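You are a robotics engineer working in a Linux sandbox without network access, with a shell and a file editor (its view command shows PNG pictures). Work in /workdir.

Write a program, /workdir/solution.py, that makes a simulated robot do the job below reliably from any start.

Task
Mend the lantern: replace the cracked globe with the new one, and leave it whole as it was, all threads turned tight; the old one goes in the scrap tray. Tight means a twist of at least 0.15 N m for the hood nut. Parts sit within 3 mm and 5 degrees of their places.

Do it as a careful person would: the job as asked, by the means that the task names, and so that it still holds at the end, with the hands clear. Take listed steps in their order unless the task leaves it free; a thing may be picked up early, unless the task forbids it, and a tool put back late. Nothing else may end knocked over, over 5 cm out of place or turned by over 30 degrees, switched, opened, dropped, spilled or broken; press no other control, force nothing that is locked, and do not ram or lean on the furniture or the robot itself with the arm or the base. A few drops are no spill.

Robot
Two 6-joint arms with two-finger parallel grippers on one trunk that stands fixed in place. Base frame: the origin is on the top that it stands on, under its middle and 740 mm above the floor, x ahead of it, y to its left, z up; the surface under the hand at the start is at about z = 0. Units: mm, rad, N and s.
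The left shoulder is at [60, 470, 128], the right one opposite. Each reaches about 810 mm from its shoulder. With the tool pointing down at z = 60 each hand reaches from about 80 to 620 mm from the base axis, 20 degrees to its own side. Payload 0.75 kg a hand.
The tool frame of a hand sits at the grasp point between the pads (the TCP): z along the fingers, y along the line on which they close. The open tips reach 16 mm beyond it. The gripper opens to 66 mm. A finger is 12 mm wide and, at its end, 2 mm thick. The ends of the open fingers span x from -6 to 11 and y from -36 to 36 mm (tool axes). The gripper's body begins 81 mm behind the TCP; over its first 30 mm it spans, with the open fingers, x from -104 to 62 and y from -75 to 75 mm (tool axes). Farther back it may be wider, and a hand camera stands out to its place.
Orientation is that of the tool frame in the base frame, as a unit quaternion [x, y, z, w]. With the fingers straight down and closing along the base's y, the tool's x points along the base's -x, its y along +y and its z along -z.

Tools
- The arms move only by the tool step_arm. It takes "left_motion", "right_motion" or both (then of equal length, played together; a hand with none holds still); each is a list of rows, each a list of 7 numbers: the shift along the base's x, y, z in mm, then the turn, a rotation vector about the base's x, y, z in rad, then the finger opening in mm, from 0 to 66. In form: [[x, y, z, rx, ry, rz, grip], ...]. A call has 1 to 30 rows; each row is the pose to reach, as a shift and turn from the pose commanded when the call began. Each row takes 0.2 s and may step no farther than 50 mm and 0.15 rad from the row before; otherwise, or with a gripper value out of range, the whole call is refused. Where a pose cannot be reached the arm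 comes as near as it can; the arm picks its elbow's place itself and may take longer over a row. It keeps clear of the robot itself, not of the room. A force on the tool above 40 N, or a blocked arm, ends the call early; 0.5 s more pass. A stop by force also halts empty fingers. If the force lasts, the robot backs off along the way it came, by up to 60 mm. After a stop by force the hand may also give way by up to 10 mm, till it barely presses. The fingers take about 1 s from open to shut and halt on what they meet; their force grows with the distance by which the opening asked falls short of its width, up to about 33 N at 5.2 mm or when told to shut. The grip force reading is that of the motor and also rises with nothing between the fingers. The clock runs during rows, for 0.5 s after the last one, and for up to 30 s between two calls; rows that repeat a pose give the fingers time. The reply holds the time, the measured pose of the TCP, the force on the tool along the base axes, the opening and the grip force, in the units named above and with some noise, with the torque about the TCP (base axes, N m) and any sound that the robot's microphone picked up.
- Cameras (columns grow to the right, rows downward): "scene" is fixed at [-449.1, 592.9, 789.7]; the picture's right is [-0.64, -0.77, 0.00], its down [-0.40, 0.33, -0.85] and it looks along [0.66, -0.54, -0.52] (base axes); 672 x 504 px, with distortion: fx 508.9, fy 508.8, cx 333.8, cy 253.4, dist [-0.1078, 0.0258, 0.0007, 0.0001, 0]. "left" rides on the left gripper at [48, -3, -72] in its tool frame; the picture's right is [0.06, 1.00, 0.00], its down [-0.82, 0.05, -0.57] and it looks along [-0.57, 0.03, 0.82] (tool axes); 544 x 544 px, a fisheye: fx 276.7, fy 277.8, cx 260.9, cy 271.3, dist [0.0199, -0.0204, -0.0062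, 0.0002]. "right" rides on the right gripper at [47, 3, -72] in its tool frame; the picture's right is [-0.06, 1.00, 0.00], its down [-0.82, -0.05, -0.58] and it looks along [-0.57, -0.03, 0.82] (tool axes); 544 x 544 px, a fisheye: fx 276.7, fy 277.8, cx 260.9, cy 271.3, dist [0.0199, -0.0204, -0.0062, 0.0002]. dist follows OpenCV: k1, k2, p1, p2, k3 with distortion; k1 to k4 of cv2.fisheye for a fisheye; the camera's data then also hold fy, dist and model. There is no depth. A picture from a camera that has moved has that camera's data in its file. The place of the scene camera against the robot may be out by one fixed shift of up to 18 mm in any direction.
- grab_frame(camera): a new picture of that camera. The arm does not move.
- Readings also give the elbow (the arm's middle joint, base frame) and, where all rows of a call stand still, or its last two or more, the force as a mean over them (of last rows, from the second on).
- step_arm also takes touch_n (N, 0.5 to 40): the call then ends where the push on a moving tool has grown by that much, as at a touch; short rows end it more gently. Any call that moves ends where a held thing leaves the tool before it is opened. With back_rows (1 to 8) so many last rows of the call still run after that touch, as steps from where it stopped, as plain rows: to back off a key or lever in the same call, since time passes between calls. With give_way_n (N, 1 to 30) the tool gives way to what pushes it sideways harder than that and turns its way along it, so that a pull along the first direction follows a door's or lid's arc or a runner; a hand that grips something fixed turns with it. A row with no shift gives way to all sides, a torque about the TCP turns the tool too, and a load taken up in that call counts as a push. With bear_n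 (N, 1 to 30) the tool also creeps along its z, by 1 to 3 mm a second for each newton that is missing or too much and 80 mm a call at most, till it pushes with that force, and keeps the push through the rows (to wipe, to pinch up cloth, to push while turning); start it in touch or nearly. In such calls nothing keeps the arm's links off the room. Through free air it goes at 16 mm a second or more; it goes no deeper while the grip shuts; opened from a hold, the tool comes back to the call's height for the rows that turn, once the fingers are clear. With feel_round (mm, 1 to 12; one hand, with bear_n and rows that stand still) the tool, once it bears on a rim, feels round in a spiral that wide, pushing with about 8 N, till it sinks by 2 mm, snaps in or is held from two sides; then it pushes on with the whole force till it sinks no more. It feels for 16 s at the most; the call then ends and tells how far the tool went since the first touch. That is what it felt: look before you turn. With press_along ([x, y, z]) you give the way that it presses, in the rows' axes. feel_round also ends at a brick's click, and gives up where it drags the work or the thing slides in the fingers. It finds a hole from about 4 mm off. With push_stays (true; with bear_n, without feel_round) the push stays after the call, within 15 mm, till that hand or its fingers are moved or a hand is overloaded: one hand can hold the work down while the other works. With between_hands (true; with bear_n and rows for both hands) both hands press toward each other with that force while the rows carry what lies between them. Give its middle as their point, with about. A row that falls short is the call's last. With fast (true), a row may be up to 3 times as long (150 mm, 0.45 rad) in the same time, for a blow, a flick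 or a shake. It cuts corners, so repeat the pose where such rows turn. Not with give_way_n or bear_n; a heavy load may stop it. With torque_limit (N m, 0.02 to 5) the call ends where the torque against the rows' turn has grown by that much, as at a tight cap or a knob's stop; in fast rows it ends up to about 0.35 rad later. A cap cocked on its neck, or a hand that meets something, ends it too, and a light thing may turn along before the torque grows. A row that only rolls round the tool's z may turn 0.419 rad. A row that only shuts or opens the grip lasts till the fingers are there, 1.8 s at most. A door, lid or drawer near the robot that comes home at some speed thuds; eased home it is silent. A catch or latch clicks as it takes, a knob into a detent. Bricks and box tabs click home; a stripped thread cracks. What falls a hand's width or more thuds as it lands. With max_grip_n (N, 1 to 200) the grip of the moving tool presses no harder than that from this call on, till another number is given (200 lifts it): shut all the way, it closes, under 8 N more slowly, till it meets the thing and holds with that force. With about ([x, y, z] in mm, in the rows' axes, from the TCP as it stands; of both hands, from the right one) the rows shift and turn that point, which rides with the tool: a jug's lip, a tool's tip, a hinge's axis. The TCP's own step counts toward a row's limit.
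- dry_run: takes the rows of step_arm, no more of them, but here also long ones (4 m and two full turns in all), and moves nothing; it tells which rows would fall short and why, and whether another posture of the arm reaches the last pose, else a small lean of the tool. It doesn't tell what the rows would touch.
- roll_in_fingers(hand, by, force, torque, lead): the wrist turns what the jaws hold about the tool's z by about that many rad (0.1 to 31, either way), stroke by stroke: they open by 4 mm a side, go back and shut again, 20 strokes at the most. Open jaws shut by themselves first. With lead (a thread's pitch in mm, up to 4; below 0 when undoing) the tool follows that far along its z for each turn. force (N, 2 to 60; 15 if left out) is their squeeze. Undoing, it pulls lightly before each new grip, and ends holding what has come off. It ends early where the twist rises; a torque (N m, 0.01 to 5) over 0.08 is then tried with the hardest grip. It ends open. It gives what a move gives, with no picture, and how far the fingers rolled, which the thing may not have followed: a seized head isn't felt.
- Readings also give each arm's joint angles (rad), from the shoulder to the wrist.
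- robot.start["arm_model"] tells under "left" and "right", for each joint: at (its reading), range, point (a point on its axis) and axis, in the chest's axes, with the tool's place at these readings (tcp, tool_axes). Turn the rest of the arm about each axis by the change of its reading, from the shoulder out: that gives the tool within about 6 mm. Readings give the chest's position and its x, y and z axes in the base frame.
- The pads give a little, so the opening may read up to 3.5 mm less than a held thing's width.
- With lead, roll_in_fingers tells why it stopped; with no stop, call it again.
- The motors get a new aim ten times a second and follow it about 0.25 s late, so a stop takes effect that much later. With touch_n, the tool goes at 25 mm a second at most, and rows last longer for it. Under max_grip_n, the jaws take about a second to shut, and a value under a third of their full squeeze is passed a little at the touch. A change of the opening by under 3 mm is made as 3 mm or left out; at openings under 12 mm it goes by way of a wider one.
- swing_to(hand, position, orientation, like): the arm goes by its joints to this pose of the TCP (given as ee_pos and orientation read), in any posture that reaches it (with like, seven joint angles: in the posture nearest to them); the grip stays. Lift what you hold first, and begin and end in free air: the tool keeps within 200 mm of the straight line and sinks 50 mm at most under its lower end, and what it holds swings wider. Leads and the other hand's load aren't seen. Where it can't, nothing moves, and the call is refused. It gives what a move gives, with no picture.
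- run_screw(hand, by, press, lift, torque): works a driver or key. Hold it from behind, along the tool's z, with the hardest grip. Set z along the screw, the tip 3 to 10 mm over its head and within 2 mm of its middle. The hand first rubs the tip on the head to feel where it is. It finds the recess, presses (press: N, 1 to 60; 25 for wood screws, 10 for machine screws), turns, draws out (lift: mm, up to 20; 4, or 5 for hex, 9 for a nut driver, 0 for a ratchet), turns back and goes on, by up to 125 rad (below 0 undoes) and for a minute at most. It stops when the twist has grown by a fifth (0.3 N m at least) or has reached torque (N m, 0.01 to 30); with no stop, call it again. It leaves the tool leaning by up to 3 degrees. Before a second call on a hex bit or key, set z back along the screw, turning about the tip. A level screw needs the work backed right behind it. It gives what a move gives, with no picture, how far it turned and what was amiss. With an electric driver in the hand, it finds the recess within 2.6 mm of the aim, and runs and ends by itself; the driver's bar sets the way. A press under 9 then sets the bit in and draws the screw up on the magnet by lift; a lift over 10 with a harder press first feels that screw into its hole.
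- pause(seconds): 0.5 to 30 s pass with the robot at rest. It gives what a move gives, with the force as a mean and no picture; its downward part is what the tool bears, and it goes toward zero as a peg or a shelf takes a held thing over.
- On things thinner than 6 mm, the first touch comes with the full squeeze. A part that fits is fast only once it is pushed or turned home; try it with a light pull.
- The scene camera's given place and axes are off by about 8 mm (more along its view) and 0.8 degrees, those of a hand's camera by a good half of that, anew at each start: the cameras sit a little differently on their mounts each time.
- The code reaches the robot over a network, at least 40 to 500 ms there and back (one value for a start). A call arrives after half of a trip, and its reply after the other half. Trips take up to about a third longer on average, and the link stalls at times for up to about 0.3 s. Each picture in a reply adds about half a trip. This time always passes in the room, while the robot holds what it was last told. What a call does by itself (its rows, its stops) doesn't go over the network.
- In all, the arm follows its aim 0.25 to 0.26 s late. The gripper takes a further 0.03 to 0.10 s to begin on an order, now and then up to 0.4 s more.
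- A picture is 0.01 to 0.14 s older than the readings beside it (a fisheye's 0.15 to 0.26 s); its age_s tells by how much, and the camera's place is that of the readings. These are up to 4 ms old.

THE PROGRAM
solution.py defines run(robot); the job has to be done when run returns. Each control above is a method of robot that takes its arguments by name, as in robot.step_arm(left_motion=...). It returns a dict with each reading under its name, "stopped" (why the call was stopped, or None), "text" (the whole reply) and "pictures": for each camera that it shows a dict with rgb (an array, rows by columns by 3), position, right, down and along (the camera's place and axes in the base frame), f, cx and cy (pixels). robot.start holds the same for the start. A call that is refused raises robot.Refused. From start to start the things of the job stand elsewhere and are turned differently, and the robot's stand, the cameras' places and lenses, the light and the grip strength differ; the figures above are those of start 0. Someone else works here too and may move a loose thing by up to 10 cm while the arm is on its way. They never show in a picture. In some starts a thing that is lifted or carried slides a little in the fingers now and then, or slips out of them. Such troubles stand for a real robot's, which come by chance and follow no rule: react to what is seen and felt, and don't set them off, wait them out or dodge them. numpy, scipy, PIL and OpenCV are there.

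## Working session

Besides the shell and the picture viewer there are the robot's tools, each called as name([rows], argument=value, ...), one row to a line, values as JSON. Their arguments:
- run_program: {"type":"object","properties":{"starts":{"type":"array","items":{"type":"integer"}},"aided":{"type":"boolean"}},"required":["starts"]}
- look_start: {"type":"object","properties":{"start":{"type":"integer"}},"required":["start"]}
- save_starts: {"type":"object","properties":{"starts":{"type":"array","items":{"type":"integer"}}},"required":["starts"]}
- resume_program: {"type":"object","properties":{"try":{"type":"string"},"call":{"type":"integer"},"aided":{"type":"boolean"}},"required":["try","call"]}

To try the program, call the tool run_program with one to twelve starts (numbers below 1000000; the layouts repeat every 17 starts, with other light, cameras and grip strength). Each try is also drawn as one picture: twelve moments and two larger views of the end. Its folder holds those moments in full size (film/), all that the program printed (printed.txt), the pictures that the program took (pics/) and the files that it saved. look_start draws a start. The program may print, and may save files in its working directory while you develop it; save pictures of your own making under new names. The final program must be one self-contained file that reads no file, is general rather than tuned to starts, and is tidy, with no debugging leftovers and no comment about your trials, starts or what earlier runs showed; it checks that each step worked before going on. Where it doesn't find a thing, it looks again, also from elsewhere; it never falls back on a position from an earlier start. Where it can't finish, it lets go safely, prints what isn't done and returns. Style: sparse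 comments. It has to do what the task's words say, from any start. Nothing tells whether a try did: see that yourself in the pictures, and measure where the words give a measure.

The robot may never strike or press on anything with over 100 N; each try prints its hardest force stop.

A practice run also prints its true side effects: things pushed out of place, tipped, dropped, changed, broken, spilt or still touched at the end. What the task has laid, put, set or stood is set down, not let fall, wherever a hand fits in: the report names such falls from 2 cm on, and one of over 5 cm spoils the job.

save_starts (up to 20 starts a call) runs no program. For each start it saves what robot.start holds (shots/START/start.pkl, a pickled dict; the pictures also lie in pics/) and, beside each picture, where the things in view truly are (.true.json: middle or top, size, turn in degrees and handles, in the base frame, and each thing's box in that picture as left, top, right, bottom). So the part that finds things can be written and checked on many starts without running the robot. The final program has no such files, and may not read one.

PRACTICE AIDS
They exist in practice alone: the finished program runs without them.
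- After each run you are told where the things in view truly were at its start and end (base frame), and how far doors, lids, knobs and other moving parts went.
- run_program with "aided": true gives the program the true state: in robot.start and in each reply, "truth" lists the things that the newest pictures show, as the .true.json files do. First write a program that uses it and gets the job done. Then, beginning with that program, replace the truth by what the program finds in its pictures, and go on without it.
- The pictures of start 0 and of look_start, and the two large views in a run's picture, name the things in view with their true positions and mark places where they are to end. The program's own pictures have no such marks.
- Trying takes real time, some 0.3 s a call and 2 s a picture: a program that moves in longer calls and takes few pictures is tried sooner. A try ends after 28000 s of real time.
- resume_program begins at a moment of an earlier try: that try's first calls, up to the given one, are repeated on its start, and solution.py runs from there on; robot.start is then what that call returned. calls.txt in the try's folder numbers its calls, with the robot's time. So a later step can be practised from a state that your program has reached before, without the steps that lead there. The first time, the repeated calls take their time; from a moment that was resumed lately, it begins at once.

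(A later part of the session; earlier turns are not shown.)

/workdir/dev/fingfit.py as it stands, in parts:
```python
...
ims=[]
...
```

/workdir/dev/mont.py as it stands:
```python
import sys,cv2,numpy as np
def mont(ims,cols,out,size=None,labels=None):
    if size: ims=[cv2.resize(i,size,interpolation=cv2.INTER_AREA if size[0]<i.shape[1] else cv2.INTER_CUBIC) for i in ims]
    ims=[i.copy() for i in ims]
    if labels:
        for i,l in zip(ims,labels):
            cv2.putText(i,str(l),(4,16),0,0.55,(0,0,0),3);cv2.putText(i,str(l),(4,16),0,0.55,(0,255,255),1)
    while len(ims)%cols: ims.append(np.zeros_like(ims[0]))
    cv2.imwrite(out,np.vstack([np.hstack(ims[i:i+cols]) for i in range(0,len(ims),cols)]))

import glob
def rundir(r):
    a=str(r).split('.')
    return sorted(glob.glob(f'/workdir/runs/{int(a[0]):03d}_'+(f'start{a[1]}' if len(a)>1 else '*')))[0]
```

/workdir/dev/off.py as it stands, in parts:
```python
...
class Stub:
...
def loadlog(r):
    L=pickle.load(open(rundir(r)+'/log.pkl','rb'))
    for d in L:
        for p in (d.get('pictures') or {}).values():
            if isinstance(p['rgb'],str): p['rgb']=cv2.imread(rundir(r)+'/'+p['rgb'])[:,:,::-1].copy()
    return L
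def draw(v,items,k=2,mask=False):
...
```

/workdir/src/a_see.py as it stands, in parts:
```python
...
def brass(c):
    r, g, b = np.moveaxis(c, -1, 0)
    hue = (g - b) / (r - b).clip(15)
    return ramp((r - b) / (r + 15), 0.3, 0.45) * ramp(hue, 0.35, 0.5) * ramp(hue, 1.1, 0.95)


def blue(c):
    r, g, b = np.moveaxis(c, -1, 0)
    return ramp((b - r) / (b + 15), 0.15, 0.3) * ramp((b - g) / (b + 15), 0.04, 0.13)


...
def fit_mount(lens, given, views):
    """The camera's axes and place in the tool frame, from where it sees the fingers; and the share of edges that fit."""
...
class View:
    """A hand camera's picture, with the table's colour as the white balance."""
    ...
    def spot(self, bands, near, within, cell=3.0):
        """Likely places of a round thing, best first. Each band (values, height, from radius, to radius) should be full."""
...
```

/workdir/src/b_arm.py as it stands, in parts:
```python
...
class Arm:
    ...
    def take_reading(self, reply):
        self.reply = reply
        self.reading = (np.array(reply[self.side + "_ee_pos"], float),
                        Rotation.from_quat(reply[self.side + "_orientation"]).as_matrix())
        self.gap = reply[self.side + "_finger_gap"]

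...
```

```bash
cd /workdir; cat > dev/t2.py <<'EOF'
exec(open('/workdir/dev/off.py').read())
def oldviews(run):
    L=loadlog(run); arms={h:Arm(Stub(L[0]),h) for h in('left','right')}; out=[]
    for h,a in arms.items():
        v=View(a,L[0]['pictures'][h]); a.mount,q=fit_mount(a.lens,a.mount,[v])
    for d in L:
        if 'left_ee_pos' in d:
            for a in arms.values(): a.take_reading(d)
        for c,p in d['pictures'].items(): out.append((View(arms[c],p) if c in arms else None,d))
    return out
if __name__=='__main__':
    V=oldviews('11'); ims=[]
    for i in (26,30,44,49,50,51):
        v,d=V[i]; it=[]
        B=blue(v.image)
        s=v.spot([(B,55,30,46),(1-B,50,70,85)],np.array([243,-139,0.]),150)
        print(i,v.tcp,v.gap,[(round(float(a),2),b) for a,b in s])
        if s:
            P=BARE_LANTERN if i>40 else HOODED_LANTERN
            f=v.fit(P,Place(s[0][1],UP),(30,10,4),(25,15,8,4,2)); it.append((P,f)); print('   L',f.foot+200*f.axis,f.axis[:2]/DEG,f.shares,f.count)
        if i<40:
            B=brass(v.image); s=v.spot([(B,12,0,9),(1-B,10,20,28)],v.tcp*FLAT,150,2); print('  nut',s)
            if s: f=v.fit(NUT,Place(s[0][1],UP),(10,5,2)); it.append((NUT,f)); print('   N',f)
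        else:
            f=v.fit(HOOD,Place(v.tcp+33*v.tool[:,2],-v.tool[:,2]),(4,4,5)); it.append((HOOD,f)); print('   H',(f.foot-v.tcp)@v.tool,f.axis@v.tool/DEG,f.shares)
        ims.append(draw(v,it,1))
    mont(ims,3,'view/a.png')
EOF
python3 dev/t2.py
```

```text
26 [ 345.2 -206.1   44.6] 23.5 [(0.17, array([ 281., -164.,    0.]))]
   L [ 281. -164.  200.] [0. 0.] [0. 0. 0.] 0
  nut [(np.float32(0.98366475), array([ 351.2, -196.1,    0. ]))]
   N Fit(foot=array([ 348.04, -201.65,   11.87]), axis=array([0.08, 0.13, 0.99]), shares=array([0.6]), count=np.int64(28))
30 [ 346.2 -205.5   29.7] 23.5 []
  nut [(np.float32(1.0), array([ 346.2, -203.5,    0. ])), (np.float32(1.0), array([ 346.2, -201.5,    0. ])), (np.float32(1.0), array([ 348.2, -203.5,    0. ]))]
   N Fit(foot=array([ 348.64, -201.37,   -2.24]), axis=array([0.09, 0.1 , 0.99]), shares=array([0.49]), count=np.int64(24))
44 [ 237.1 -135.   248.5] 35.2 [(0.17, array([ 236., -134.,    0.]))]
   L [ 242.41 -135.76  190.25] [ 0.9  -2.84] [0.48 0.03 0.  ] 32
   H [ 1.62  0.23 31.59] [ -0.03  -0.11 -57.3 ] [0.96 0.  ]
49 [209.3 -32.4 212.2] 66.0 [(0.8, array([ 233., -134.,    0.]))]
   L [ 245.05 -138.49  199.2 ] [3.45 2.13] [0.47 0.56 0.85] 93
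   H [ 0. -0. 33.] [ -0.    0.  -57.3] [0. 0.]
50 [219.5 -68.2 191.4] 66.0 [(0.83, array([ 233., -131.,    0.]))]
   L [ 244.89 -137.89  199.64] [3.48 1.27] [0.38 0.64 0.85] 114
   H [-0.  0. 33.] [ -0.   -0.  -57.3] [0. 0.]
51 [228.4 -99.2 261.1] 66.0 [(0.64, array([ 233., -131.,    0.])), (0.57, array([224., -98.,   0.]))]
   L [ 241.78 -140.82  195.57] [2.12 1.34] [0.63 0.54 0.78] 113
   H [-0. -0. 33.] [ -0.   -0.  -57.3] [0. 0.]
```

View /workdir/view/a.png

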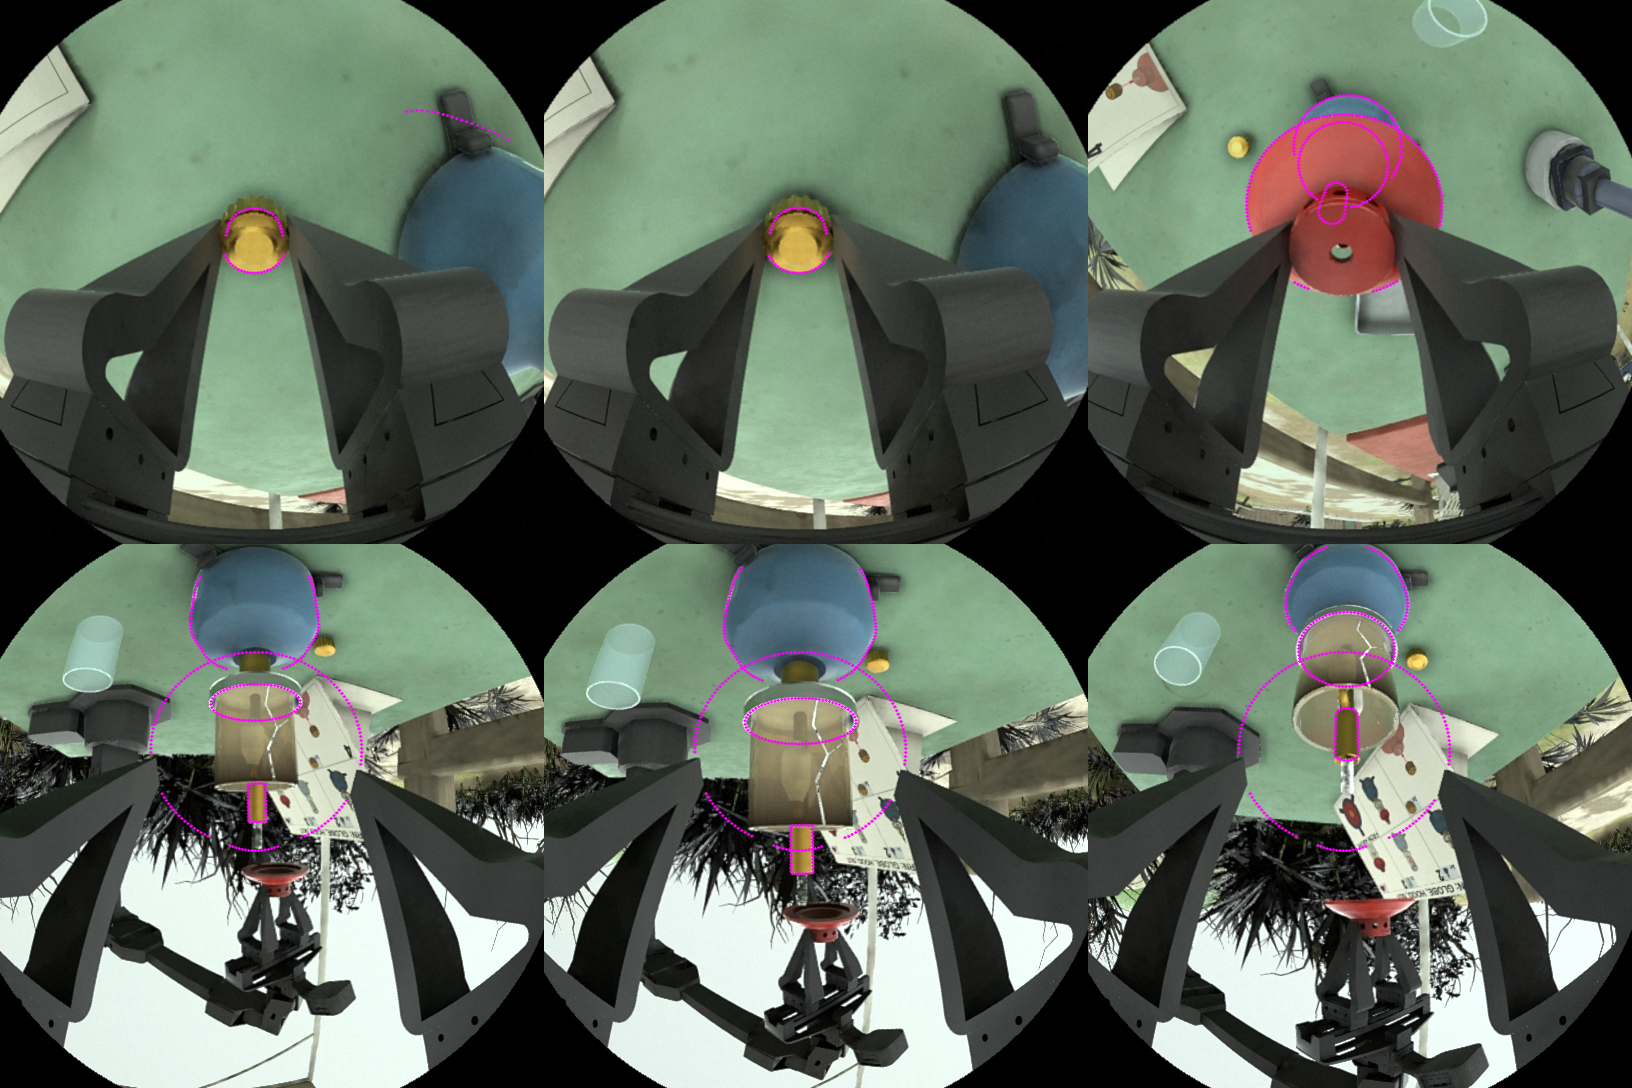

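```bash
cd /workdir; cat > dev/t3.py <<'EOF'
exec(open('/workdir/dev/t2.py').read().split("if __name__")[0])
V=oldviews('11'); W=oldviews('12'); ims=[]
for v,d in [V[i] for i in (3,8,26,33)]+[W[i] for i in (16,19,22,24)]:
    print(v.tcp,v.gap); ims.append(cv2.resize(v.image[140:310,175:345].clip(0,255).astype(np.uint8)[:,:,::-1],(400,400),interpolation=cv2.INTER_CUBIC))
mont(ims,4,'view/a.png')
print(V[26][0].image[190:280:3,255].round())
EOF
python3 dev/t3.py
```

```text
[ 242.9 -140.1  306. ] 66.0
[209.9 -31.5 213.6] 66.0
[ 345.2 -206.1   44.6] 23.5
[ 345.8 -205.9   22. ] 40.5
[ 237.9 -134.1  264.8] 23.5
[ 238.8 -132.1  254. ] 23.2
[209.3 -32.4 212.2] 66.0
[209.3 -32.4 212.2] 66.0
[[102. 133. 104.]
 [ 92. 121.  95.]
 [100. 120.  86.]
 [102. 105.  53.]
 [104. 106.  49.]
 [101. 102.  47.]
 [102. 102.  49.]
 [ 80.  60.  13.]
 [158. 132.  62.]
 [149. 122.  53.]
 [159. 133.  57.]
 [171. 142.  62.]
 [195. 165.  72.]
 [222. 191.  88.]
 [209. 177.  78.]
 [208. 177.  81.]
 [206. 175.  77.]
 [210. 179.  81.]
 [211. 180.  82.]
 [210. 178.  82.]
 [209. 178.  82.]
 [207. 177.  81.]
 [208. 177.  81.]
 [210. 179.  81.]
 [209. 178.  82.]
 [214. 188.  98.]
 [215. 189.  92.]
 [210. 193. 110.]
 [115. 146. 113.]
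 [119. 153. 122.]]
```

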